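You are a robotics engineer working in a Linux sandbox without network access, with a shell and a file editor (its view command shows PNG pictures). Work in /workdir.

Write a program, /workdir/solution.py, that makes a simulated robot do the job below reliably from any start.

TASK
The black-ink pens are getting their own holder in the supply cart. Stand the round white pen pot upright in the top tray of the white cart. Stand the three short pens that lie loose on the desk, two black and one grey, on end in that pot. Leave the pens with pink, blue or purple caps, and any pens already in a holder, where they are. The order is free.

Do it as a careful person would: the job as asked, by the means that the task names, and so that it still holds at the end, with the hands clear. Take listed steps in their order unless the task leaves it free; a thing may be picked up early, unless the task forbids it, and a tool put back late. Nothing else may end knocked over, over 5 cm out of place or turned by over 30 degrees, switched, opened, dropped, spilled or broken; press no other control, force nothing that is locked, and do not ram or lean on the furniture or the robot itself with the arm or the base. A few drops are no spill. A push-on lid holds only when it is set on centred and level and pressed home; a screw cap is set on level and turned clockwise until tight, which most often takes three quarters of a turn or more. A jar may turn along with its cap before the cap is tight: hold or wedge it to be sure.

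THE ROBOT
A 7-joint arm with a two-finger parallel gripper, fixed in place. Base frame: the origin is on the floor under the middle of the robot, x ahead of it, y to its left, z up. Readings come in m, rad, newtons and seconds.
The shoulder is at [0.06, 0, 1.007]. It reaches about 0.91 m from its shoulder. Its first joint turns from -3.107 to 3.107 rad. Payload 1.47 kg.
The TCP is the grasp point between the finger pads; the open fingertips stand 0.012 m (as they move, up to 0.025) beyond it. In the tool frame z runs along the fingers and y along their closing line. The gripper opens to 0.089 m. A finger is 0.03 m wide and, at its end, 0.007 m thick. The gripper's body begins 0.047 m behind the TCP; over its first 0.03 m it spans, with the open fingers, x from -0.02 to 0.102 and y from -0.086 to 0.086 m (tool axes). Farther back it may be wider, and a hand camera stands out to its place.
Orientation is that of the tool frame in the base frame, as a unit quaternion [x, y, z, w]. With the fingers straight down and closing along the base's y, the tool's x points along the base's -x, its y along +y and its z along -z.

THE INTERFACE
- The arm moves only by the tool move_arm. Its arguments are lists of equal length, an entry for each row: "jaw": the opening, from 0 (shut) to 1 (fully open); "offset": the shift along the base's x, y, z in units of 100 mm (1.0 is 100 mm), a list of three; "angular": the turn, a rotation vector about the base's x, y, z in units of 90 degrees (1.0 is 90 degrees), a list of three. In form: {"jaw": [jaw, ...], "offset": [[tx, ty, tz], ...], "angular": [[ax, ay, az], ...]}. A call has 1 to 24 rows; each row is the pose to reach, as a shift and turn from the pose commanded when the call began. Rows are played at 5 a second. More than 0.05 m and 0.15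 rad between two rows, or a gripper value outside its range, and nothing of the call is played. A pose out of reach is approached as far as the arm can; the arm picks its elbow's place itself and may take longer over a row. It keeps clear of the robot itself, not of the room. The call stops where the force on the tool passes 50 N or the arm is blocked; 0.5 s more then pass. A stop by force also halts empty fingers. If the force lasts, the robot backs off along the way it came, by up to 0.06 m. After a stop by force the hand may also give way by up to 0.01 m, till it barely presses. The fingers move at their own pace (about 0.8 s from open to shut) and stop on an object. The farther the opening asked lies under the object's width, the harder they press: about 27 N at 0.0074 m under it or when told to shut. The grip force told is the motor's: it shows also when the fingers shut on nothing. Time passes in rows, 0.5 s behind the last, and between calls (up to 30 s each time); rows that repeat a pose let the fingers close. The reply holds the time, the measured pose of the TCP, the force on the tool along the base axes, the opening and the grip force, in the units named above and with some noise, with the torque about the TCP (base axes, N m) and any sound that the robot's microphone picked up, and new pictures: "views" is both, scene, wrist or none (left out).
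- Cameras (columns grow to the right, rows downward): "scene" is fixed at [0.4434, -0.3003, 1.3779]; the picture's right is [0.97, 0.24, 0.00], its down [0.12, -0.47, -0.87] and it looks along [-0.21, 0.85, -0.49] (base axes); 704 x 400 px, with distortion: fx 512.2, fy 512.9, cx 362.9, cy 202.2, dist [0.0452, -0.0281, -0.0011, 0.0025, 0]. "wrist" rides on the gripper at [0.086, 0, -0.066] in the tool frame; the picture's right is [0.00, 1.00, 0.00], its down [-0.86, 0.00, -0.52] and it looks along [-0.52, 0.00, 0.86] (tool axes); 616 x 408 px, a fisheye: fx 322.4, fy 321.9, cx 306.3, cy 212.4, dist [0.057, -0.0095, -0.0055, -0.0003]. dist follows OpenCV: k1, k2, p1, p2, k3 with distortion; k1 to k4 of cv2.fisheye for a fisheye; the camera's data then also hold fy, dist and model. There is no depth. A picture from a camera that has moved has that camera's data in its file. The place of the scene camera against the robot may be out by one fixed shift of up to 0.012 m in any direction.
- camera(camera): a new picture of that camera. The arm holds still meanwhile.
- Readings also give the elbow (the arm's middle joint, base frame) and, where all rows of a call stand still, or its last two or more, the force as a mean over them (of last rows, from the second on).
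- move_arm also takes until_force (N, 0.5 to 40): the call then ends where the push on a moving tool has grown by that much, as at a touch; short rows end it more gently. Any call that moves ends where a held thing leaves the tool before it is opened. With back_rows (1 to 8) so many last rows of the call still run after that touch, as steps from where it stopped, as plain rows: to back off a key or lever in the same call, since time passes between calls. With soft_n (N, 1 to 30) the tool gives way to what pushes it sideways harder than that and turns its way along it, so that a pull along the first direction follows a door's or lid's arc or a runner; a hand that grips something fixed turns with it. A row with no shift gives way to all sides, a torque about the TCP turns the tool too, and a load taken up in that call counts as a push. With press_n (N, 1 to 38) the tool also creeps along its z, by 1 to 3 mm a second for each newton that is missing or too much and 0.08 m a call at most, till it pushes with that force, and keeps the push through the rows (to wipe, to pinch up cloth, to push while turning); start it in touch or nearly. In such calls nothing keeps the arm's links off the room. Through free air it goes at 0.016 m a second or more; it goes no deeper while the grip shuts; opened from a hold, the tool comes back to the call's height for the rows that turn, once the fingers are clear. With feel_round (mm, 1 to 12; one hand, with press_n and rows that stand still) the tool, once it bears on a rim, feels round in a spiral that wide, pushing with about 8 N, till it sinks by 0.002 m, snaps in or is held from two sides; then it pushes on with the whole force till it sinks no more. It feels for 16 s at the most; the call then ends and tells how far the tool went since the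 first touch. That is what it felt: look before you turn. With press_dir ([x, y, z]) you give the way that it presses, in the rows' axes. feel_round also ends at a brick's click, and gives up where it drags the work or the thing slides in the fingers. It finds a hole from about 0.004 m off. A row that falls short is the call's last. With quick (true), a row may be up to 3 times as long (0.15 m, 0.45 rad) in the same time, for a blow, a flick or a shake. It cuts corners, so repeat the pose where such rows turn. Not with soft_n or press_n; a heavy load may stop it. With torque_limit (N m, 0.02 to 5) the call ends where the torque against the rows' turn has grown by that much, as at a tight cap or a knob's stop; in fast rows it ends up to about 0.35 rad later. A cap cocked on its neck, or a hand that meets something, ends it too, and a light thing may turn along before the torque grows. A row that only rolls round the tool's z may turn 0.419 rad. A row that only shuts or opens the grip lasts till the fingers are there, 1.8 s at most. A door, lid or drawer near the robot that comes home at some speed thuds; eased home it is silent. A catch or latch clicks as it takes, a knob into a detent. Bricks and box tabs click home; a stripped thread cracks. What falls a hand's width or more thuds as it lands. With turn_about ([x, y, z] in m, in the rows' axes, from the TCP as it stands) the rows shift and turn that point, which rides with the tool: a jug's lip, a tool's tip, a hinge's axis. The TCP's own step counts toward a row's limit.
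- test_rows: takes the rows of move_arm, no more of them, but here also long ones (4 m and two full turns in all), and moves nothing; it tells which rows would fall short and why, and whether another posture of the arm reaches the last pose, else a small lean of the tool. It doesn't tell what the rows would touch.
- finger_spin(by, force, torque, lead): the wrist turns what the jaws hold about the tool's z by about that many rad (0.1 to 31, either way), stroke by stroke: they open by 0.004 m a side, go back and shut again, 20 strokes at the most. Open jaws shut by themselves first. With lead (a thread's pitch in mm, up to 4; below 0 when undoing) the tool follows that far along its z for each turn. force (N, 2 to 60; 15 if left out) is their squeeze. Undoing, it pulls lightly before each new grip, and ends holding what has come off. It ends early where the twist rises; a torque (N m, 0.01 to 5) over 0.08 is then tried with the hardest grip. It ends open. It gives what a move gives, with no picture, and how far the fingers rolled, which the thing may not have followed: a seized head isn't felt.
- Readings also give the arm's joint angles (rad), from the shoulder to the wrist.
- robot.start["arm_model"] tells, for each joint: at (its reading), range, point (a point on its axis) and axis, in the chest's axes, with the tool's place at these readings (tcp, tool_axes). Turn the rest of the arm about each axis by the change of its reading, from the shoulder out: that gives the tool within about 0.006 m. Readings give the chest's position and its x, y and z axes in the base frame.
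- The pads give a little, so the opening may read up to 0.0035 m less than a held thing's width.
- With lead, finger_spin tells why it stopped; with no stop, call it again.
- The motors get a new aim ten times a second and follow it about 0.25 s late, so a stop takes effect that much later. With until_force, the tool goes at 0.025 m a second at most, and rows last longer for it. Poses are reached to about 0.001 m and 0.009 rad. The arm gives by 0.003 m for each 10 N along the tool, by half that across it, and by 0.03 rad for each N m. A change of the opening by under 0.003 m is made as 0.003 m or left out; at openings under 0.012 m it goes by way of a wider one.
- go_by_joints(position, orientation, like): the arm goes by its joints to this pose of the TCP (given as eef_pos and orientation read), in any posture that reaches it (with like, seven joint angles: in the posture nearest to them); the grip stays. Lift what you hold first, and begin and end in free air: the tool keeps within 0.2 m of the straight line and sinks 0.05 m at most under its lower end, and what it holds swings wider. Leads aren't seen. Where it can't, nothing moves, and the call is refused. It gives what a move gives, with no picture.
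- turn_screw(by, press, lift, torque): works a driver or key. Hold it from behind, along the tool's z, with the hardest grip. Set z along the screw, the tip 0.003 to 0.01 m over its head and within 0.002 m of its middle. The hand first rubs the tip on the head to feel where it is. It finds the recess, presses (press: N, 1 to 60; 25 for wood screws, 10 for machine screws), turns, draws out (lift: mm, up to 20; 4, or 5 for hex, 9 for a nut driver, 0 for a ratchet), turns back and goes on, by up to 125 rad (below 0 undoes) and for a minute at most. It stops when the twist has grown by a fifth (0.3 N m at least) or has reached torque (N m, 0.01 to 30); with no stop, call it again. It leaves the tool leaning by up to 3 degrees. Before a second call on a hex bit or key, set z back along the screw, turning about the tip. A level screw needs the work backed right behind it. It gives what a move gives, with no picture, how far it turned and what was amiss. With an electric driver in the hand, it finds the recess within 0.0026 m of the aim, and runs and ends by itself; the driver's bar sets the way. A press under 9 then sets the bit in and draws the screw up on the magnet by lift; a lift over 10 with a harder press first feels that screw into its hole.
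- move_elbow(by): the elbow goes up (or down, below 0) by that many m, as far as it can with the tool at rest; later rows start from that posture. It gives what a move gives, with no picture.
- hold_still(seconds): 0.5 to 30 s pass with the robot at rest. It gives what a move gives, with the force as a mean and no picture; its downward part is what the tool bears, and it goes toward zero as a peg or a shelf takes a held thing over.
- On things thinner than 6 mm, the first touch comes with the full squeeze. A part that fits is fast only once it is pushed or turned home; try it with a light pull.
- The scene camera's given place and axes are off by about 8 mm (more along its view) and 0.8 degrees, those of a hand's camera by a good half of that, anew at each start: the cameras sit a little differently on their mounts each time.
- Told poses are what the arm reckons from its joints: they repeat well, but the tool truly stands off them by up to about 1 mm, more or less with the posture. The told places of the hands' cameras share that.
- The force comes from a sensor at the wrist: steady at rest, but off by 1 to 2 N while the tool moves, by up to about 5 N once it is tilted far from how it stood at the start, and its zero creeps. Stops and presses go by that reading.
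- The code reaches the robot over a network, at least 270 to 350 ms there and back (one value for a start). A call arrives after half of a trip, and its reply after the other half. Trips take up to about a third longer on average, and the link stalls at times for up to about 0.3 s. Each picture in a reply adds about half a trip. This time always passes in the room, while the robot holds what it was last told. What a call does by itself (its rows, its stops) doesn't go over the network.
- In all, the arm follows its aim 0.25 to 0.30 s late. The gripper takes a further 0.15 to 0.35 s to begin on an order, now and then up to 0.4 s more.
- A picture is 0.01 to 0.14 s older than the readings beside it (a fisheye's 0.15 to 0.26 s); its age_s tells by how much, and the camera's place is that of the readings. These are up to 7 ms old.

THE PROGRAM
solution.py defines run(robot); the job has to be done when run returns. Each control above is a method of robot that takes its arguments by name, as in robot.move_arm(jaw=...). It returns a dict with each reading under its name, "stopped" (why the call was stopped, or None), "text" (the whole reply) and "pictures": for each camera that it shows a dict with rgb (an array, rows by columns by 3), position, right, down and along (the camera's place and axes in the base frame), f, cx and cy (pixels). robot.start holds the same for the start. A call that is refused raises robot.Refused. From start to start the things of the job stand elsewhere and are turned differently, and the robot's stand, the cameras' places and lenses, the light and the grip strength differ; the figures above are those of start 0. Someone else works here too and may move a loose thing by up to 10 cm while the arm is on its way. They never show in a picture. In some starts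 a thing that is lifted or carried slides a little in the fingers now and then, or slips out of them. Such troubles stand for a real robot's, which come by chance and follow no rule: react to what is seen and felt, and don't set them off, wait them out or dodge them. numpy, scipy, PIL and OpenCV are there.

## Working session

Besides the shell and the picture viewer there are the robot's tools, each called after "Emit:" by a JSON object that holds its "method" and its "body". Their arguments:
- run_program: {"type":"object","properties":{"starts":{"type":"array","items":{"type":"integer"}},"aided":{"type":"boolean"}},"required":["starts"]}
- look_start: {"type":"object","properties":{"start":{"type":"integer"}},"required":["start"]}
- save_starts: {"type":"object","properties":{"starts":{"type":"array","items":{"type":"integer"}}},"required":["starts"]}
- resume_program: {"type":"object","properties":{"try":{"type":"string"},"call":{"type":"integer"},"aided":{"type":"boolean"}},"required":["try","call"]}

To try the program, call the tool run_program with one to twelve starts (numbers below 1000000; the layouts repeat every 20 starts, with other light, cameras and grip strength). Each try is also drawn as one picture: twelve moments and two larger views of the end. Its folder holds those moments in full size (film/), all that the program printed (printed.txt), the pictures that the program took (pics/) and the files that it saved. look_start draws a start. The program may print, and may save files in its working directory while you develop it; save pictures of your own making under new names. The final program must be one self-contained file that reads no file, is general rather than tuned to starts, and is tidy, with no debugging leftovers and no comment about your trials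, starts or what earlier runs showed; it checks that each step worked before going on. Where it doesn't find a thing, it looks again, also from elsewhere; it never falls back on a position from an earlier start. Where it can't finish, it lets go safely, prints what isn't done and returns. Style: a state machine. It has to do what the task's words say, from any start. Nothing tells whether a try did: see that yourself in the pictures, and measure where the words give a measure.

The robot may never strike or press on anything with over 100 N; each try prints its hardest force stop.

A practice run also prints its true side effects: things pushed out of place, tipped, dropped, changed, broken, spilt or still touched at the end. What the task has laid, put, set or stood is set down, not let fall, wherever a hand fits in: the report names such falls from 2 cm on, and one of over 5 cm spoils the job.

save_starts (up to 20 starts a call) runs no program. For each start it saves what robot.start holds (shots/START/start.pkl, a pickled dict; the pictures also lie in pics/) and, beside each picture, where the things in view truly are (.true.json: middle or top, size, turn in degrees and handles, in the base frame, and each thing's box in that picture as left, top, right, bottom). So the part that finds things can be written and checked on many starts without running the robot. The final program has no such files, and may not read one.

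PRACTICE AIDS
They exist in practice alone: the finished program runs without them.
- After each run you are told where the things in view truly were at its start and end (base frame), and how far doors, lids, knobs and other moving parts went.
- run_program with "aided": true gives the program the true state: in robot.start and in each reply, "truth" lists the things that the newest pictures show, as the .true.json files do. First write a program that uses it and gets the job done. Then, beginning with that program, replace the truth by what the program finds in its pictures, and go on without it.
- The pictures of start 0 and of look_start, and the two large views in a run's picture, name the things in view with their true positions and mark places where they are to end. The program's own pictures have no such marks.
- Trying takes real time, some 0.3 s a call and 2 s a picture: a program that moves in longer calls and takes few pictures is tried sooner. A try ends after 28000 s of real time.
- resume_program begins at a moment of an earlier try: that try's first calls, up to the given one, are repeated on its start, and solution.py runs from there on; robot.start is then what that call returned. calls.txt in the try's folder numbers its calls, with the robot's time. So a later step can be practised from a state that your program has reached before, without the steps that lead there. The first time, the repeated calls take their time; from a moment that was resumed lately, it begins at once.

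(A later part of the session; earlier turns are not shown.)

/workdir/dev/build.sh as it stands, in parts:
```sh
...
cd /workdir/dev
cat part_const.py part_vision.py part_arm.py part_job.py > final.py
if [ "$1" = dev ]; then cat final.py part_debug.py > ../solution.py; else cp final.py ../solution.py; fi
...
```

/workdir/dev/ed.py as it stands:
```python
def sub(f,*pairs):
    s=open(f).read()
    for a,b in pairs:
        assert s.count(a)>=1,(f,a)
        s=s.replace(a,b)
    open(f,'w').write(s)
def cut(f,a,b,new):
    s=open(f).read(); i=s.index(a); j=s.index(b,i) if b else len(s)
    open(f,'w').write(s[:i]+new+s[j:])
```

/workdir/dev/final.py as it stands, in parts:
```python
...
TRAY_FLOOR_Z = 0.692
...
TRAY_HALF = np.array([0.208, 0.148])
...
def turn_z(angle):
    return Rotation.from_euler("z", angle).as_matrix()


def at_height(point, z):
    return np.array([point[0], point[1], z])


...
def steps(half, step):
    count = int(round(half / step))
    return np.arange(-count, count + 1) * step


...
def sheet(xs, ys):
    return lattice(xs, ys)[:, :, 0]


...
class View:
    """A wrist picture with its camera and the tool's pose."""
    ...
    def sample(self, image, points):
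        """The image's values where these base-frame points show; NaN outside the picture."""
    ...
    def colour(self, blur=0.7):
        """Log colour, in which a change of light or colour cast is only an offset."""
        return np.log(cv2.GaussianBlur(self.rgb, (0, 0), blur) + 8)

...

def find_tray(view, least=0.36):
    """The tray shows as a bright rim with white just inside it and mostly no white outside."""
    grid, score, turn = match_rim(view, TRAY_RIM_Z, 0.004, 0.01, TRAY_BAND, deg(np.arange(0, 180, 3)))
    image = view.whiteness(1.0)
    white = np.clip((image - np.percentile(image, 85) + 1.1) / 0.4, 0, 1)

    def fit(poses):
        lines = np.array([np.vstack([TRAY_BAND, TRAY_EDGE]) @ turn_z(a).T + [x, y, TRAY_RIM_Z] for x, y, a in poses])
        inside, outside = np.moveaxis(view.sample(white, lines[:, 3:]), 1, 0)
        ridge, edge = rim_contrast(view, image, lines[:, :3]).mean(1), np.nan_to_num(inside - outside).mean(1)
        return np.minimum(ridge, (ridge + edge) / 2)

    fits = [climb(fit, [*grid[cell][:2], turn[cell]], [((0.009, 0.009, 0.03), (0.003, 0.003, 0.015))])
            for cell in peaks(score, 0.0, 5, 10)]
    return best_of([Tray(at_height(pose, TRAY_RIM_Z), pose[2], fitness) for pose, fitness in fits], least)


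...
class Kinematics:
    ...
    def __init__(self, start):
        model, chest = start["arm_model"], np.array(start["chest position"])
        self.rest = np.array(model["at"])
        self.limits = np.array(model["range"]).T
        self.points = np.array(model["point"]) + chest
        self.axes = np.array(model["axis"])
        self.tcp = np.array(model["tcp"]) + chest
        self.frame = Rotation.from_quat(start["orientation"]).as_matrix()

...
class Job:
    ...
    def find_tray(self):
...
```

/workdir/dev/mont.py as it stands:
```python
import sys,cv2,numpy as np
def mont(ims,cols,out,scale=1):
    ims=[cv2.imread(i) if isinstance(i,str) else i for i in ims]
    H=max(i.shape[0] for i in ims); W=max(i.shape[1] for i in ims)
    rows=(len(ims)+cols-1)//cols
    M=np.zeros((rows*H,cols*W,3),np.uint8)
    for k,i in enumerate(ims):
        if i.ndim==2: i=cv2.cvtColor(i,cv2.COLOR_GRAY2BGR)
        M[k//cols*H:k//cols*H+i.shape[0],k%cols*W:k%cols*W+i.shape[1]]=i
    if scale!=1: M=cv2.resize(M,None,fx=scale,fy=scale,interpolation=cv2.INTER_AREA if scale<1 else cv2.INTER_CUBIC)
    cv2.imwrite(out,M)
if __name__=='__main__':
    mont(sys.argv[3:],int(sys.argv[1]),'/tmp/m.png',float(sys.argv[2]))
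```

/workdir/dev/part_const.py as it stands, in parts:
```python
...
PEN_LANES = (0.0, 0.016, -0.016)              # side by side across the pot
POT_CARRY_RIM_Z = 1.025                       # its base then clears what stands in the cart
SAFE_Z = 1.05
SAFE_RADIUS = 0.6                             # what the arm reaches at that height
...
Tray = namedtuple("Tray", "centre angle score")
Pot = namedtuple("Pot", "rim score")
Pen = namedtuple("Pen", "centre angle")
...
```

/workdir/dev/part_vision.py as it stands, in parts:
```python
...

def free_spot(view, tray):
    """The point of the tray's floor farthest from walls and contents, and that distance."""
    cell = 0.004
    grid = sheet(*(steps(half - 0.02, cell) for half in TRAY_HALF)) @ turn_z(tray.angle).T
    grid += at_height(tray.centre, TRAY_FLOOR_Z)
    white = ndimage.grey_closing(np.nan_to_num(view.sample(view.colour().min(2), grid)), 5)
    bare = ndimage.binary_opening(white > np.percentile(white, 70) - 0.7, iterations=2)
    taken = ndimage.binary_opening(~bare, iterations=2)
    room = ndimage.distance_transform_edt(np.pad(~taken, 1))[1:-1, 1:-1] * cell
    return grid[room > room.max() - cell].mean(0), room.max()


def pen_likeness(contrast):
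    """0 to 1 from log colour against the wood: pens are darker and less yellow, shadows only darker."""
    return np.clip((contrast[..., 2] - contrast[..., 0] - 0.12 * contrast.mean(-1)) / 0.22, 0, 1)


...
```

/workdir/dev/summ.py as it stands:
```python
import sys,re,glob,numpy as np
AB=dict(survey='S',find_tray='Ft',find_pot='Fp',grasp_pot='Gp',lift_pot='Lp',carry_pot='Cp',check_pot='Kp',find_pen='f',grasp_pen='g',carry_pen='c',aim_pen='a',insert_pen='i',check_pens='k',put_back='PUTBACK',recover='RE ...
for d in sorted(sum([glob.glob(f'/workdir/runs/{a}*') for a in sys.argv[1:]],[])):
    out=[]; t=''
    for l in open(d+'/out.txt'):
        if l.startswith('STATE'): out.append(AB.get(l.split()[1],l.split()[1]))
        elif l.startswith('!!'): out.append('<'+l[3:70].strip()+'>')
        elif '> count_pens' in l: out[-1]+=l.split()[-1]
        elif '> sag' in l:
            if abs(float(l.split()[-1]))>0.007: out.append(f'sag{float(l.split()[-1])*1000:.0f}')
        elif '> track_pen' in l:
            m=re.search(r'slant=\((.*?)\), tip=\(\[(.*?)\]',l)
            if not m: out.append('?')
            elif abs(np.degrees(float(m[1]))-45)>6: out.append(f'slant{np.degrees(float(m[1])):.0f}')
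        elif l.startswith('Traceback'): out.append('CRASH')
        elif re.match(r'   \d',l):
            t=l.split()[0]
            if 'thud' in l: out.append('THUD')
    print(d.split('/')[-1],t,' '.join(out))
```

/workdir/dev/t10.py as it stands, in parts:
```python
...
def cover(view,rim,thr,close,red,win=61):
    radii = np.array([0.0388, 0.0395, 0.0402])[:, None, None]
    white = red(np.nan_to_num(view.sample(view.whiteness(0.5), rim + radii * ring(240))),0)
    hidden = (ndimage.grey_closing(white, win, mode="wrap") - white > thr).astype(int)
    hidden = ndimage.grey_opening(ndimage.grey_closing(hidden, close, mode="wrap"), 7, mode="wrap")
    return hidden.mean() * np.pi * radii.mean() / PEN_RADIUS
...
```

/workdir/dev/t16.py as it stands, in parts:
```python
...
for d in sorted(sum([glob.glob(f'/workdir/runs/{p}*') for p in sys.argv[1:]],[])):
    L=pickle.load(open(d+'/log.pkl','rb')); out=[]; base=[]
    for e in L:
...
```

Emit:
{"method": "run_program", "body": {"starts": [1009,1012,1017,1008,1014,52,53,55,56,58,59,63], "aided": false}}

```text
start 1009: the program ran to its end; ended at 280 s after 112 calls; force stops 0; side effects: none; picture: runs/021_start1009/film.png
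truly, at the start (base frame, m): pen pot middle [0.57, 0.526, 0.809], turned 66.0 degrees; drawing pen middle [0.45, 0.312, 0.766], turned 0.0 degrees; drawing pen middle [0.53, 0.342, 0.766], turned 0.0 degrees; fineliner middle [0.6, 0.339, 0.765], turned 0.0 degrees
truly, at the end (base frame, m): pen pot middle [-0.056, 0.553, 0.741], turned 122.0 degrees; drawing pen middle [-0.044, 0.556, 0.763], turned 123.0 degrees; drawing pen middle [-0.048, 0.567, 0.764], turned 132.0 degrees; fineliner middle [-0.034, 0.547, 0.767], turned 106.0 degrees; brush pen cap middle [0.056, 0.557, 0.855], turned -58.0 degrees; brush pen cap middle [0.056, 0.572, 0.855], turned -57.0 degrees; brush pen cap middle [0.056, 0.586, 0.855], turned -84.0 degrees; brush pen cap middle [0.056, 0.605, 0.855], turned -104.0 degrees; brush pen cap middle [0.071, 0.543, 0.855], turned -75.0 degrees; brush pen cap middle [0.071, 0.562, 0.855], turned 18.0 degrees; brush pen cap middle [0.071, 0.576, 0.855], turned 0.0 degrees; brush pen cap middle [0.056, 0.62, 0.855], turned -125.0 degrees; brush pen cap middle [0.071, 0.591, 0.855], turned -125.0 degrees; brush pen cap middle [0.071, 0.605, 0.855], turned 84.0 degrees; brush pen cap middle [0.056, 0.634, 0.855], turned -96.0 degrees; brush pen cap middle [0.086, 0.543, 0.855], turned -105.0 degrees
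The pot stands in the top tray with the three pens in it.

start 1012: the program ran to its end; ended at 290 s after 112 calls; force stops 0; side effects: none; picture: runs/021_start1012/film.png
truly, at the start (base frame, m): pen pot middle [0.481, 0.608, 0.809], turned -34.0 degrees; cart top tray top [0.05, 0.65, 0.692], turned 0.0 degrees; drawing pen middle [0.5, 0.412, 0.766], turned 0.0 degrees; drawing pen middle [0.58, 0.442, 0.766], turned 0.0 degrees; fineliner middle [0.65, 0.439, 0.765], turned 0.0 degrees
truly, at the end (base frame, m): pen pot middle [0.01, 0.665, 0.741], turned 9.0 degrees; cart top tray top [0.05, 0.65, 0.692], turned 0.0 degrees; drawing pen middle [0.032, 0.667, 0.769], turned 125.0 degrees; drawing pen middle [0.02, 0.676, 0.764], turned 143.0 degrees; fineliner middle [0.032, 0.654, 0.767], turned 92.0 degrees; brush pen cap middle [0.106, 0.657, 0.855], turned -58.0 degrees; brush pen cap middle [0.121, 0.643, 0.855], turned -75.0 degrees; brush pen cap middle [0.106, 0.672, 0.855], turned -57.0 degrees; brush pen cap middle [0.121, 0.662, 0.855], turned 18.0 degrees; brush pen cap middle [0.106, 0.686, 0.855], turned -84.0 degrees; brush pen cap middle [0.136, 0.643, 0.855], turned -105.0 degrees; brush pen cap middle [0.121, 0.676, 0.855], turned 0.0 degrees; brush pen cap middle [0.106, 0.705, 0.855], turned -104.0 degrees; brush pen cap middle [0.121, 0.691, 0.855], turned -125.0 degrees; brush pen cap middle [0.141, 0.657, 0.855], turned -9.0 degrees; brush pen cap middle [0.136, 0.672, 0.855], turned -37.0 degrees
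The pot stands in the top tray with the three pens in it.

start 1017: the program ran to its end; ended at 283 s after 112 calls; force stops 0; side effects: none; picture: runs/021_start1017/film.png
truly, at the start (base frame, m): pen pot middle [0.575, 0.254, 0.809], turned 62.0 degrees; cart top tray top [0.05, 0.6, 0.692], turned 0.0 degrees; drawing pen middle [0.5, 0.362, 0.766], turned 0.0 degrees; drawing pen middle [0.58, 0.392, 0.766], turned 0.0 degrees; fineliner middle [0.65, 0.389, 0.765], turned 0.0 degrees
truly, at the end (base frame, m): pen pot middle [-0.016, 0.6, 0.741], turned 134.0 degrees; cart top tray top [0.05, 0.6, 0.692], turned 0.0 degrees; drawing pen middle [-0.003, 0.599, 0.763], turned 133.0 degrees; drawing pen middle [0.0, 0.613, 0.768], turned 124.0 degrees; fineliner middle [0.005, 0.589, 0.767], turned 101.0 degrees; brush pen cap middle [0.106, 0.607, 0.855], turned -58.0 degrees; brush pen cap middle [0.106, 0.622, 0.855], turned -57.0 degrees; brush pen cap middle [0.106, 0.636, 0.855], turned -84.0 degrees; brush pen cap middle [0.106, 0.655, 0.855], turned -104.0 degrees; brush pen cap middle [0.121, 0.593, 0.855], turned -75.0 degrees; brush pen cap middle [0.121, 0.612, 0.855], turned 18.0 degrees; brush pen cap middle [0.121, 0.626, 0.855], turned 0.0 degrees; brush pen cap middle [0.106, 0.67, 0.855], turned -125.0 degrees; brush pen cap middle [0.121, 0.641, 0.855], turned -125.0 degrees; brush pen cap middle [0.121, 0.655, 0.855], turned 84.0 degrees; brush pen cap middle [0.106, 0.684, 0.855], turned -96.0 degrees
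The pot stands in the top tray with the three pens in it.

start 1008: the program ran to its end; ended at 318 s after 126 calls; force stops 0; side effects: none; picture: runs/021_start1008/film.png
truly, at the start (base frame, m): pen pot middle [0.427, 0.611, 0.809], turned 98.0 degrees; cart top tray top [0.0, 0.65, 0.692], turned 0.0 degrees; drawing pen middle [0.45, 0.412, 0.766], turned 0.0 degrees; drawing pen middle [0.53, 0.442, 0.766], turned 0.0 degrees; fineliner middle [0.6, 0.439, 0.765], turned 0.0 degrees; brush pen cap middle [0.071, 0.643, 0.855], turned -75.0 degrees; brush pen cap middle [0.086, 0.643, 0.855], turned -105.0 degrees; brush pen cap middle [0.056, 0.657, 0.855], turned -58.0 degrees; brush pen cap middle [0.1, 0.643, 0.855], turned -35.0 degrees; brush pen cap middle [0.071, 0.662, 0.855], turned 18.0 degrees; brush pen cap middle [0.091, 0.657, 0.855], turned -9.0 degrees; brush pen cap middle [0.115, 0.643, 0.855], turned 5.0 degrees; brush pen cap middle [0.056, 0.672, 0.855], turned -57.0 degrees; brush pen cap middle [0.105, 0.657, 0.855], turned -160.0 degrees; brush pen cap middle [0.071, 0.676, 0.855], turned 0.0 degrees; brush pen cap middle [0.086, 0.672, 0.855], turned -37.0 degrees
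truly, at the end (base frame, m): pen pot middle [-0.071, 0.646, 0.741], turned 142.0 degrees; cart top tray top [0.0, 0.65, 0.692], turned 0.0 degrees; drawing pen middle [-0.062, 0.659, 0.764], turned 138.0 degrees; drawing pen middle [-0.058, 0.647, 0.763], turned 120.0 degrees; fineliner middle [-0.047, 0.638, 0.768], turned 99.0 degrees; brush pen cap middle [0.056, 0.657, 0.855], turned -58.0 degrees; brush pen cap middle [0.071, 0.643, 0.855], turned -75.0 degrees; brush pen cap middle [0.056, 0.672, 0.855], turned -57.0 degrees; brush pen cap middle [0.071, 0.662, 0.855], turned 18.0 degrees; brush pen cap middle [0.056, 0.686, 0.855], turned -84.0 degrees; brush pen cap middle [0.086, 0.643, 0.855], turned -105.0 degrees; brush pen cap middle [0.071, 0.676, 0.855], turned 0.0 degrees; brush pen cap middle [0.056, 0.705, 0.855], turned -104.0 degrees; brush pen cap middle [0.071, 0.691, 0.855], turned -125.0 degrees; brush pen cap middle [0.091, 0.657, 0.855], turned -9.0 degrees; brush pen cap middle [0.086, 0.672, 0.855], turned -37.0 degrees
The pot slid in the fingers; taking it anew.
The pot stands in the top tray with the three pens in it.

start 1014: the program ran to its end; ended at 288 s after 114 calls; force stops 0; side effects: none; picture: runs/021_start1014/film.png
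truly, at the start (base frame, m): pen pot middle [0.785, 0.074, 0.809], turned 135.0 degrees; cart top tray top [0.353, 0.424, 0.692], turned -45.0 degrees; drawing pen middle [0.503, -0.062, 0.766], turned -45.0 degrees; drawing pen middle [0.581, -0.097, 0.766], turned -45.0 degrees; fineliner middle [0.629, -0.149, 0.765], turned -45.0 degrees; drawing pen cap middle [0.543, -0.022, 0.766], turned -45.0 degrees; drawing pen cap middle [0.621, -0.058, 0.766], turned -45.0 degrees; fineliner cap middle [0.667, -0.111, 0.766], turned -45.0 degrees
truly, at the end (base frame, m): pen pot middle [0.309, 0.473, 0.741], turned -169.0 degrees; drawing pen middle [0.32, 0.47, 0.763], turned 88.0 degrees; drawing pen middle [0.329, 0.48, 0.768], turned 87.0 degrees; fineliner middle [0.317, 0.457, 0.762], turned 68.0 degrees; brush pen cap middle [0.398, 0.39, 0.855], turned -103.0 degrees; brush pen cap middle [0.408, 0.4, 0.855], turned -102.0 degrees; brush pen cap middle [0.419, 0.41, 0.855], turned -129.0 degrees; brush pen cap middle [0.432, 0.424, 0.855], turned -149.0 degrees; brush pen cap middle [0.398, 0.369, 0.855], turned -120.0 degrees; brush pen cap middle [0.412, 0.383, 0.855], turned -27.0 degrees; brush pen cap middle [0.422, 0.393, 0.855], turned -45.0 degrees; brush pen cap middle [0.442, 0.434, 0.855], turned -170.0 degrees; brush pen cap middle [0.432, 0.403, 0.855], turned -170.0 degrees; brush pen cap middle [0.453, 0.444, 0.855], turned -141.0 degrees; brush pen cap middle [0.443, 0.413, 0.855], turned 39.0 degrees; brush pen cap middle [0.409, 0.359, 0.855], turned -150.0 degrees
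The pot stands in the top tray with the three pens in it.

start 52: the program ran to its end; ended at 309 s after 126 calls; force stops 0; side effects: none; picture: runs/021_start52/film.png
truly, at the start (base frame, m): pen pot middle [0.481, 0.608, 0.809], turned -34.0 degrees; cart top tray top [0.05, 0.65, 0.692], turned 0.0 degrees; drawing pen middle [0.5, 0.412, 0.766], turned 0.0 degrees; drawing pen middle [0.58, 0.442, 0.766], turned 0.0 degrees; fineliner middle [0.65, 0.439, 0.765], turned 0.0 degrees
truly, at the end (base frame, m): pen pot middle [-0.022, 0.648, 0.741], turned 10.0 degrees; drawing pen middle [-0.01, 0.649, 0.763], turned 115.0 degrees; drawing pen middle [-0.012, 0.661, 0.764], turned 128.0 degrees; fineliner middle [-0.001, 0.638, 0.766], turned 91.0 degrees; brush pen cap middle [0.106, 0.657, 0.855], turned -58.0 degrees; brush pen cap middle [0.106, 0.672, 0.855], turned -57.0 degrees; brush pen cap middle [0.121, 0.643, 0.855], turned -75.0 degrees; brush pen cap middle [0.106, 0.686, 0.855], turned -84.0 degrees; brush pen cap middle [0.121, 0.662, 0.855], turned 18.0 degrees; brush pen cap middle [0.121, 0.676, 0.855], turned 0.0 degrees; brush pen cap middle [0.136, 0.643, 0.855], turned -105.0 degrees; brush pen cap middle [0.106, 0.705, 0.855], turned -104.0 degrees; brush pen cap middle [0.121, 0.691, 0.855], turned -125.0 degrees; brush pen cap middle [0.141, 0.657, 0.855], turned -9.0 degrees; brush pen cap middle [0.136, 0.672, 0.855], turned -37.0 degrees; brush pen cap middle [0.106, 0.72, 0.855], turned -125.0 degrees
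LIFT_POT: stopped in row 6: the held thing left the tool; the commanded pose is now the me
The pot stands in the top tray with the three pens in it.

start 53: the program ran to its end; ended at 297 s after 120 calls; force stops 0; side effects: none; picture: runs/021_start53/film.png
truly, at the start (base frame, m): pen pot middle [0.707, 0.162, 0.809], turned -99.0 degrees; cart top tray top [0.353, 0.424, 0.692], turned -45.0 degrees; drawing pen middle [0.503, -0.062, 0.766], turned -45.0 degrees; drawing pen middle [0.581, -0.097, 0.766], turned -45.0 degrees; fineliner middle [0.629, -0.149, 0.765], turned -45.0 degrees; brush pen cap middle [0.474, 0.293, 0.855], turned -30.0 degrees; brush pen cap middle [0.495, 0.293, 0.855], turned 35.0 degrees; brush pen cap middle [0.464, 0.303, 0.855], turned -95.0 degrees; brush pen cap middle [0.485, 0.303, 0.855], turned -68.0 degrees; brush pen cap middle [0.454, 0.314, 0.855], turned -40.0 degrees; brush pen cap middle [0.474, 0.314, 0.855], turned 40.0 degrees; brush pen cap middle [0.505, 0.303, 0.855], turned -174.0 degrees; brush pen cap middle [0.443, 0.324, 0.855], turned -95.0 degrees; brush pen cap middle [0.498, 0.317, 0.855], turned 155.0 degrees; brush pen cap middle [0.485, 0.324, 0.855], turned -40.0 degrees; brush pen cap middle [0.468, 0.327, 0.855], turned -117.0 degrees
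truly, at the end (base frame, m): pen pot middle [0.308, 0.473, 0.741], turned -45.0 degrees; cart top tray top [0.353, 0.424, 0.692], turned -45.0 degrees; drawing pen middle [0.329, 0.477, 0.768], turned 92.0 degrees; drawing pen middle [0.322, 0.455, 0.769], turned 84.0 degrees; fineliner middle [0.318, 0.47, 0.76], turned 57.0 degrees; brush pen cap middle [0.398, 0.39, 0.855], turned -103.0 degrees; brush pen cap middle [0.408, 0.4, 0.855], turned -102.0 degrees; brush pen cap middle [0.419, 0.41, 0.855], turned -129.0 degrees; brush pen cap middle [0.432, 0.424, 0.855], turned -149.0 degrees; brush pen cap middle [0.398, 0.369, 0.855], turned -120.0 degrees; brush pen cap middle [0.412, 0.383, 0.855], turned -27.0 degrees; brush pen cap middle [0.422, 0.393, 0.855], turned -45.0 degrees; brush pen cap middle [0.442, 0.434, 0.855], turned -170.0 degrees; brush pen cap middle [0.432, 0.403, 0.855], turned -170.0 degrees; brush pen cap middle [0.453, 0.444, 0.855], turned -141.0 degrees; brush pen cap middle [0.443, 0.413, 0.855], turned 39.0 degrees
The pot stands in the top tray with the three pens in it.

start 55: the program ran to its end; ended at 104 s after 44 calls; force stops 0; side effects: pen pot tipped; picture: runs/021_start55/film.png
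truly, at the start (base frame, m): pen pot middle [0.561, 0.595, 0.809], turned 160.0 degrees; cart top tray top [0.0, 0.65, 0.692], turned 0.0 degrees; drawing pen middle [0.45, 0.412, 0.766], turned 0.0 degrees; drawing pen middle [0.53, 0.442, 0.766], turned 0.0 degrees; fineliner middle [0.6, 0.439, 0.765], turned 0.0 degrees
truly, at the end (base frame, m): pen pot middle [0.467, 0.722, 0.801], turned -159.0 degrees; cart top tray top [0.0, 0.65, 0.692], turned 0.0 degrees; drawing pen middle [0.45, 0.412, 0.766], turned 0.0 degrees; drawing pen middle [0.53, 0.442, 0.766], turned 0.0 degrees; fineliner middle [0.6, 0.439, 0.765], turned 0.0 degrees
CARRY_POT: stopped in row 4: the held thing left the tool; the commanded pose is now the m
Not finished: the pot, standing upright, was not found.
The pot does not stand in the tray.
3 of the 3 pens do not stand in the pot.

start 56: the program ran to its end; ended at 286 s after 112 calls; force stops 0; side effects: none; picture: runs/021_start56/film.png
truly, at the start (base frame, m): pen pot middle [0.4, 0.6, 0.809], turned -15.0 degrees; cart top tray top [0.0, 0.65, 0.692], turned 0.0 degrees; drawing pen middle [0.45, 0.412, 0.766], turned 0.0 degrees; drawing pen middle [0.53, 0.442, 0.766], turned 0.0 degrees; fineliner middle [0.6, 0.439, 0.765], turned 0.0 degrees
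truly, at the end (base frame, m): pen pot middle [-0.071, 0.647, 0.741], turned 25.0 degrees; cart top tray top [0.0, 0.65, 0.692], turned 0.0 degrees; drawing pen middle [-0.06, 0.667, 0.768], turned 124.0 degrees; drawing pen middle [-0.06, 0.652, 0.763], turned 127.0 degrees; fineliner middle [-0.056, 0.641, 0.762], turned 94.0 degrees; brush pen cap middle [0.056, 0.657, 0.855], turned -58.0 degrees; brush pen cap middle [0.071, 0.643, 0.855], turned -75.0 degrees; brush pen cap middle [0.056, 0.672, 0.855], turned -57.0 degrees; brush pen cap middle [0.071, 0.662, 0.855], turned 18.0 degrees; brush pen cap middle [0.056, 0.686, 0.855], turned -84.0 degrees; brush pen cap middle [0.086, 0.643, 0.855], turned -105.0 degrees; brush pen cap middle [0.071, 0.676, 0.855], turned 0.0 degrees; brush pen cap middle [0.056, 0.705, 0.855], turned -104.0 degrees; brush pen cap middle [0.071, 0.691, 0.855], turned -125.0 degrees; brush pen cap middle [0.091, 0.657, 0.855], turned -9.0 degrees; brush pen cap middle [0.086, 0.672, 0.855], turned -37.0 degrees
The pot stands in the top tray with the three pens in it.

start 58: the program ran to its end; ended at 287 s after 112 calls; force stops 0; side effects: none; picture: runs/021_start58/film.png
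truly, at the start (base frame, m): pen pot middle [0.67, 0.179, 0.809], turned 12.0 degrees; cart top tray top [0.389, 0.46, 0.692], turned -45.0 degrees; drawing pen middle [0.539, -0.027, 0.766], turned -45.0 degrees; drawing pen middle [0.617, -0.062, 0.766], turned -45.0 degrees; fineliner middle [0.664, -0.113, 0.765], turned -45.0 degrees; drawing pen cap middle [0.578, 0.013, 0.766], turned -45.0 degrees; brush pen cap middle [0.51, 0.328, 0.855], turned -30.0 degrees; drawing pen cap middle [0.656, -0.022, 0.766], turned -45.0 degrees; brush pen cap middle [0.531, 0.328, 0.855], turned 35.0 degrees; brush pen cap middle [0.499, 0.339, 0.855], turned -95.0 degrees; brush pen cap middle [0.52, 0.339, 0.855], turned -68.0 degrees; brush pen cap middle [0.489, 0.349, 0.855], turned -40.0 degrees; brush pen cap middle [0.541, 0.338, 0.855], turned -174.0 degrees; brush pen cap middle [0.51, 0.349, 0.855], turned 40.0 degrees; brush pen cap middle [0.479, 0.359, 0.855], turned -95.0 degrees; brush pen cap middle [0.534, 0.352, 0.855], turned 155.0 degrees
truly, at the end (base frame, m): pen pot middle [0.35, 0.5, 0.741], turned 56.0 degrees; drawing pen middle [0.365, 0.504, 0.764], turned 116.0 degrees; drawing pen middle [0.361, 0.48, 0.768], turned 82.0 degrees; fineliner middle [0.359, 0.495, 0.76], turned 53.0 degrees; brush pen cap middle [0.434, 0.425, 0.855], turned -103.0 degrees; brush pen cap middle [0.444, 0.435, 0.855], turned -102.0 degrees; brush pen cap middle [0.454, 0.446, 0.855], turned -129.0 degrees; brush pen cap middle [0.468, 0.459, 0.855], turned -149.0 degrees; brush pen cap middle [0.434, 0.404, 0.855], turned -120.0 degrees; brush pen cap middle [0.447, 0.418, 0.855], turned -27.0 degrees; brush pen cap middle [0.458, 0.428, 0.855], turned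 -45.0 degrees; brush pen cap middle [0.478, 0.469, 0.855], turned -170.0 degrees; brush pen cap middle [0.468, 0.439, 0.855], turned -170.0 degrees; brush pen cap middle [0.478, 0.449, 0.855], turned 39.0 degrees; brush pen cap middle [0.488, 0.48, 0.855], turned -141.0 degrees; brush pen cap middle [0.444, 0.394, 0.855], turned -150.0 degrees
The pot stands in the top tray with the three pens in it.

start 59: the program ran to its end; ended at 302 s after 118 calls; force stops 0; side effects: none; picture: runs/021_start59/film.png
truly, at the start (base frame, m): pen pot middle [0.508, 0.237, 0.809], turned 87.0 degrees; cart top tray top [0.05, 0.6, 0.692], turned 0.0 degrees; drawing pen middle [0.5, 0.362, 0.766], turned 0.0 degrees; drawing pen middle [0.58, 0.392, 0.766], turned 0.0 degrees; fineliner middle [0.65, 0.389, 0.765], turned 0.0 degrees
truly, at the end (base frame, m): pen pot middle [0.012, 0.613, 0.741], turned 154.0 degrees; cart top tray top [0.05, 0.6, 0.692], turned 0.0 degrees; drawing pen middle [0.024, 0.616, 0.763], turned 123.0 degrees; drawing pen middle [0.025, 0.63, 0.768], turned 112.0 degrees; fineliner middle [0.032, 0.606, 0.765], turned 92.0 degrees; brush pen cap middle [0.106, 0.607, 0.855], turned -58.0 degrees; brush pen cap middle [0.106, 0.622, 0.855], turned -57.0 degrees; brush pen cap middle [0.106, 0.636, 0.855], turned -84.0 degrees; brush pen cap middle [0.121, 0.593, 0.855], turned -75.0 degrees; brush pen cap middle [0.106, 0.655, 0.855], turned -104.0 degrees; brush pen cap middle [0.121, 0.612, 0.855], turned 18.0 degrees; brush pen cap middle [0.121, 0.626, 0.855], turned 0.0 degrees; brush pen cap middle [0.106, 0.67, 0.855], turned -125.0 degrees; brush pen cap middle [0.121, 0.641, 0.855], turned -125.0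 degrees; brush pen cap middle [0.121, 0.655, 0.855], turned 84.0 degrees; brush pen cap middle [0.136, 0.593, 0.855], turned -105.0 degrees
The pot stands in the top tray with the three pens in it.

start 63: the program ran to its end; ended at 288 s after 112 calls; force stops 0; side effects: none; picture: runs/021_start63/film.png
truly, at the start (base frame, m): pen pot middle [0.786, 0.083, 0.809], turned -180.0 degrees; cart top tray top [0.389, 0.46, 0.692], turned -45.0 degrees; drawing pen middle [0.539, -0.027, 0.766], turned -45.0 degrees; drawing pen middle [0.617, -0.062, 0.766], turned -45.0 degrees; fineliner middle [0.664, -0.113, 0.765], turned -45.0 degrees; brush pen cap middle [0.51, 0.328, 0.855], turned -30.0 degrees; brush pen cap middle [0.499, 0.339, 0.855], turned -95.0 degrees; brush pen cap middle [0.489, 0.349, 0.855], turned -40.0 degrees; brush pen cap middle [0.479, 0.359, 0.855], turned -95.0 degrees; brush pen cap middle [0.531, 0.328, 0.855], turned 35.0 degrees; brush pen cap middle [0.52, 0.339, 0.855], turned -68.0 degrees; brush pen cap middle [0.465, 0.373, 0.855], turned -40.0 degrees; brush pen cap middle [0.51, 0.349, 0.855], turned 40.0 degrees; brush pen cap middle [0.454, 0.384, 0.855], turned -80.0 degrees; brush pen cap middle [0.489, 0.37, 0.855], turned -115.0 degrees; brush pen cap middle [0.503, 0.363, 0.855], turned -117.0 degrees
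truly, at the end (base frame, m): pen pot middle [0.347, 0.501, 0.741], turned -126.0 degrees; drawing pen middle [0.357, 0.494, 0.763], turned 69.0 degrees; drawing pen middle [0.362, 0.505, 0.764], turned 96.0 degrees; fineliner middle [0.358, 0.481, 0.766], turned 56.0 degrees; brush pen cap middle [0.434, 0.425, 0.855], turned -103.0 degrees; brush pen cap middle [0.444, 0.435, 0.855], turned -102.0 degrees; brush pen cap middle [0.454, 0.446, 0.855], turned -129.0 degrees; brush pen cap middle [0.434, 0.404, 0.855], turned -120.0 degrees; brush pen cap middle [0.468, 0.459, 0.855], turned -149.0 degrees; brush pen cap middle [0.447, 0.418, 0.855], turned -27.0 degrees; brush pen cap middle [0.458, 0.428, 0.855], turned -45.0 degrees; brush pen cap middle [0.478, 0.469, 0.855], turned -170.0 degrees; brush pen cap middle [0.468, 0.439, 0.855], turned -170.0 degrees; brush pen cap middle [0.478, 0.449, 0.855], turned 39.0 degrees; brush pen cap middle [0.444, 0.394, 0.855], turned -150.0 degrees; brush pen cap middle [0.488, 0.48, 0.855], turned -141.0 degrees
The pot stands in the top tray with the three pens in it.
```

```bash
cd /workdir/dev; python summ.py 021; grep -h -B1 'left the tool' ../runs/0{09,10,19,21}_*/out.txt | grep -v '^!!' | cut -c1-150
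```

```text
021_start1008 317.4 S Ft Fp Gp Lp sag35 <The pot slid in the fingers; taking it anew.> PUTBACK Gp Lp Cp Kp f g c a i k1 f g c a i k2 f g c a i k3 <The pot stands in the top tray with the three pens in it.>
021_start1009 280.0 S Ft Fp Gp Lp Cp Kp f g c a i k1 f g c a i k2 f g c a i k3 <The pot stands in the top tray with the three pens in it.>
021_start1012 289.4 S Ft Fp Gp Lp Cp Kp f g c a i k1 f g c a i k2 f g c a i k3 <The pot stands in the top tray with the three pens in it.>
021_start1014 288.2 S Ft Fp Gp Lp Cp Kp f g c a i k1 f g c a i k2 f g c a i k3 <The pot stands in the top tray with the three pens in it.>
021_start1017 282.3 S Ft Fp Gp Lp Cp Kp f g c a i k1 f g c a i k2 f g c a i k3 <The pot stands in the top tray with the three pens in it.>
021_start52 309.1 S Ft Fp Gp Lp THUD <LIFT_POT: stopped in row 6: the held thing left the tool; the comma> RECOVER Fp Gp Lp Cp Kp f g c a i k1 f g c a slant38 i slant38 k2 f g c a i k3 <The pot stands in the top tray with the three pens in it.>
021_start53 296.7 S Ft Fp Gp Fp Gp Lp Cp Kp f g c a i k1 f g c a i slant39 k2 f g c a slant29 i slant29 k3 <The pot stands in the top tray with the three pens in it.>
021_start55 104.0 S Ft Fp Gp Lp Cp THUD <CARRY_POT: stopped in row 4: the held thing left the tool; the comm> RECOVER Fp <Not finished: the pot, standing upright, was not found.> <The pot does not stand in the tray.> <3 of the 3 pens do not stand in the pot.>
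021_start56 285.5 S Ft Fp Gp Lp Cp Kp f g c a i k1 f g c a i k2 f g c a i k3 <The pot stands in the top tray with the three pens in it.>
021_start58 286.7 S Ft Fp Gp Lp Cp Kp f g c a i k1 f g c a i k2 f g c a i k3 <The pot stands in the top tray with the three pens in it.>
021_start59 302.1 S Ft Fp Gp Lp Cp Kp f g c a i k1 f g c a i k2 f g c a i k3 <The pot stands in the top tray with the three pens in it.>
021_start63 288.0 S Ft Fp Gp Lp Cp Kp f g c a i k1 f g c a i k2 f g c a i k3 <The pot stands in the top tray with the three pens in it.>
    > sag 0.0
   81.5 [0.4456 0.6592 0.952 ] [60. 20.] F [0.2, -0.3, 0.1] op 0.0 [ 1.02  0.86  0.03  0.93 -0.03  1.    0.01] stopped in row 5: the held thing left t
--
STATE carry_pot
   68.6 [-0.0176  0.6515  1.0008] [97. 32.] F [0.7, 0.0, -0.5] op 0.036 [ 1.4   0.27  0.31  1.84 -0.15  0.49  0.1 ] stopped in row 21: the held thing 
--
STATE carry_pot
   50.5 [0.3621 0.6736 0.9897] [66. 20.] F [0.2, -0.1, -0.2] op 0.0773 0.0 [ 1.12  0.72  0.06  1.07 -0.05  1.01  0.02] stopped in row 4: the held thin
--
    > sag 0.0
   47.6 [0.4575 0.5576 0.9325] [54.  4.] F [0.1, -0.8, -0.1] op 0.0768 0.0 [ 0.95  0.77 -0.    1.05  0.01  1.25 -0.  ] stopped in row 4: the held thin
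--
    > sag 0.001
   43.9 [0.4829 0.61   0.9641] [55. 16.] F [0.3, 0.1, -0.2] op 0.0768 0.2 [ 0.95  0.82  0.04  0.95 -0.03  1.09  0.01] stopped in row 6: the held thing
--
STATE carry_pot
   50.5 [0.4471 0.6532 0.9908] [59. 24.] F [0.7, 1.6, -0.7] op 0.0768 0.1 [ 0.98  0.75  0.1   1.04 -0.09  0.93  0.04] stopped in row 4: the held thing
```

View /workdir/runs/021_start55/film.png

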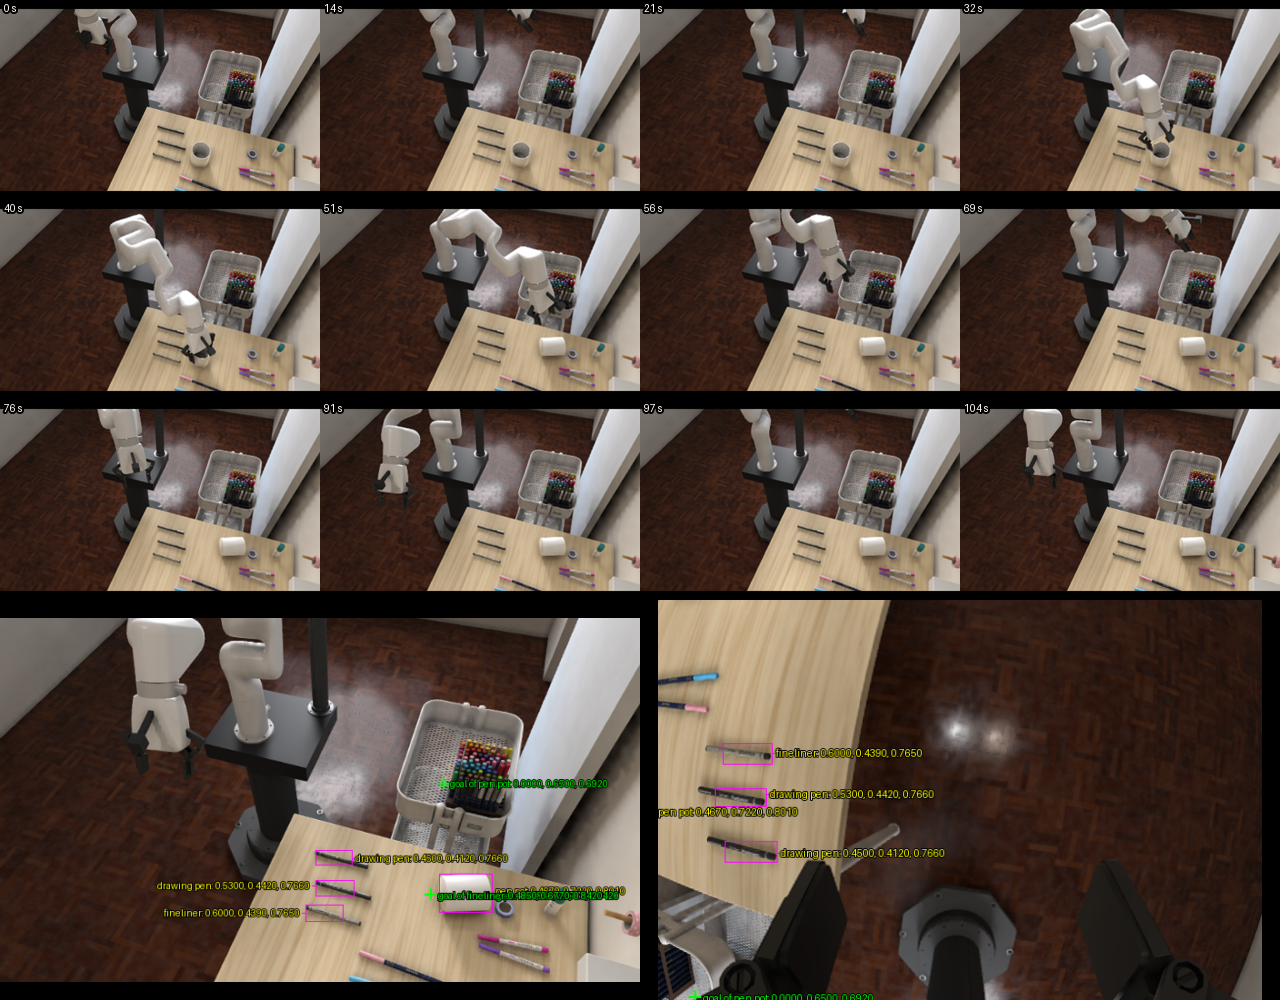

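```bash
cd /workdir/dev; cat > t17.py <<'EOF'
import pickle,glob,sys,numpy as np,cv2
from final import *
from mont import mont
ims=[]
for d in sorted(glob.glob('/workdir/runs/019_*')+glob.glob('/workdir/runs/021_*')):
    L=pickle.load(open(d+'/log.pkl','rb'))
    c=[e for e in L if e['tag']=='find_tray']
    e=c[-1]; r=e['read']
    v=View(e['pic'],np.array(r['eef_pos']),Rotation.from_quat(r['orientation']).as_matrix(),L[-1]['err'])
    tray=find_tray(v)
    if not tray: continue
    cell=0.004
    grid = sheet(*(steps(half - 0.02, cell) for half in TRAY_HALF)) @ turn_z(tray.angle).T
    grid += at_height(tray.centre, TRAY_FLOOR_Z)
    white = ndimage.grey_closing(np.nan_to_num(v.sample(v.colour().min(2), grid)), 5)
    bare = ndimage.binary_opening(white > np.percentile(white, 70) - 0.7, iterations=2)
    taken = ndimage.binary_opening(~bare, iterations=2)
    top=np.nan_to_num(v.sample(v.rgb,grid)).astype(np.uint8)[...,::-1].copy()
    edge=taken&~ndimage.binary_erosion(taken); top[edge]=(0,255,0)
    top=cv2.resize(top[::-1],None,fx=3,fy=3,interpolation=cv2.INTER_NEAREST)
    cv2.putText(top,d.split('start')[1],(5,15),0,0.5,(0,0,255),1); ims.append(top)
mont(ims,5,'/tmp/m.png',1.0)
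EOF
python t17.py
```

```text
(no output)
```

View /tmp/m.png

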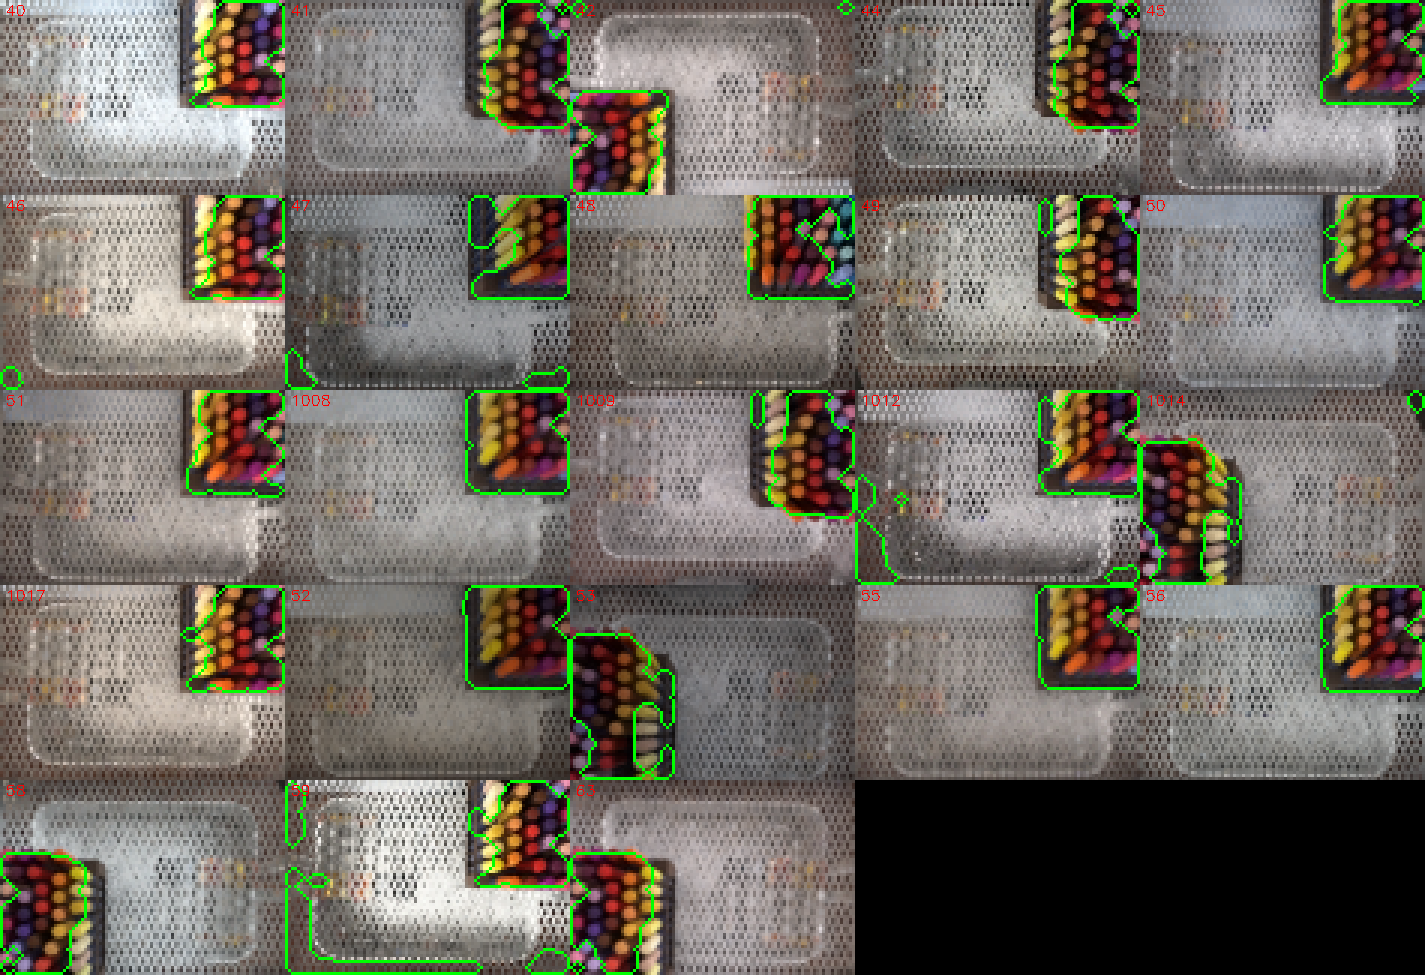

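```bash
cd /workdir/dev; mkdir -p v_high; cp part_*.py v_high/; cat > /tmp/e.py <<'EOF'
from ed import *
sub('part_const.py',
("""POT_CARRY_RIM_Z = 1.025                       # its base then clears what stands in the cart
""","""POT_CARRY_RIM_Z = 0.935                       # its base then clears the tray's rim, even after a slide
"""),
("""Pot = namedtuple""","""Space = namedtuple("Space", "spot room contents")  # in the tray
Pot = namedtuple"""))
cut('part_vision.py','def free_spot','def pen_likeness','''def free_space(view, tray):
    """The point of the tray's floor farthest from walls and contents, that distance, and what bulky things cover."""
    cell = 0.004
    grid = sheet(*(steps(half - 0.02, cell) for half in TRAY_HALF)) @ turn_z(tray.angle).T
    grid += at_height(tray.centre, TRAY_FLOOR_Z)
    white = ndimage.grey_closing(np.nan_to_num(view.sample(view.colour().min(2), grid)), 5)
    bare = ndimage.binary_opening(white > np.percentile(white, 70) - 0.7, iterations=2)
    taken = ndimage.binary_opening(~bare, iterations=2)
    room = ndimage.distance_transform_edt(np.pad(~taken, 1))[1:-1, 1:-1] * cell
    bulky = ndimage.binary_opening(taken, np.ones((9, 9)))
    return Space(grid[room > room.max() - cell].mean(0), room.max(), grid[bulky])


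''')
EOF
cat ed.py; PYTHONPATH=. python /tmp/e.py; grep -n "def free_space" -A14 part_vision.py | tail -5; grep -n "spot" part_job.py
```

```text
def sub(f,*pairs):
    s=open(f).read()
    for a,b in pairs:
        assert s.count(a)>=1,(f,a)
        s=s.replace(a,b)
    open(f,'w').write(s)
def cut(f,a,b,new):
    s=open(f).read(); i=s.index(a); j=s.index(b,i) if b else len(s)
    open(f,'w').write(s[:i]+new+s[j:])
219-    return Space(grid[room > room.max() - cell].mean(0), room.max(), grid[bulky])
220-
221-
222-def pen_likeness(contrast):
223-    """0 to 1 from log colour against the wood: pens are darker and less yellow, shadows only darker."""
37:        self.tray = self.spot = self.pot = self.pen = None
98:        self.spot, room = free_spot(self.views[-1], self.tray)
125:        rims = [self.pot.rim, at_height(self.pot.rim, POT_CARRY_RIM_Z), at_height(self.spot, POT_CARRY_RIM_Z)]
169:        self.arm.swing(self.round_pot(at_height(self.spot, POT_CARRY_RIM_Z), self.taken_at.tilt))
196:                                   azimuth(self.spot), TRAY_VANTAGES)
264:        side = np.sign(wrap(azimuth(self.spot) - azimuth(self.tray.centre)))
290:            arm.line(self.high_over(self.spot, self.pot_heading(), deg(15)))
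369:        if self.spot is None:
```

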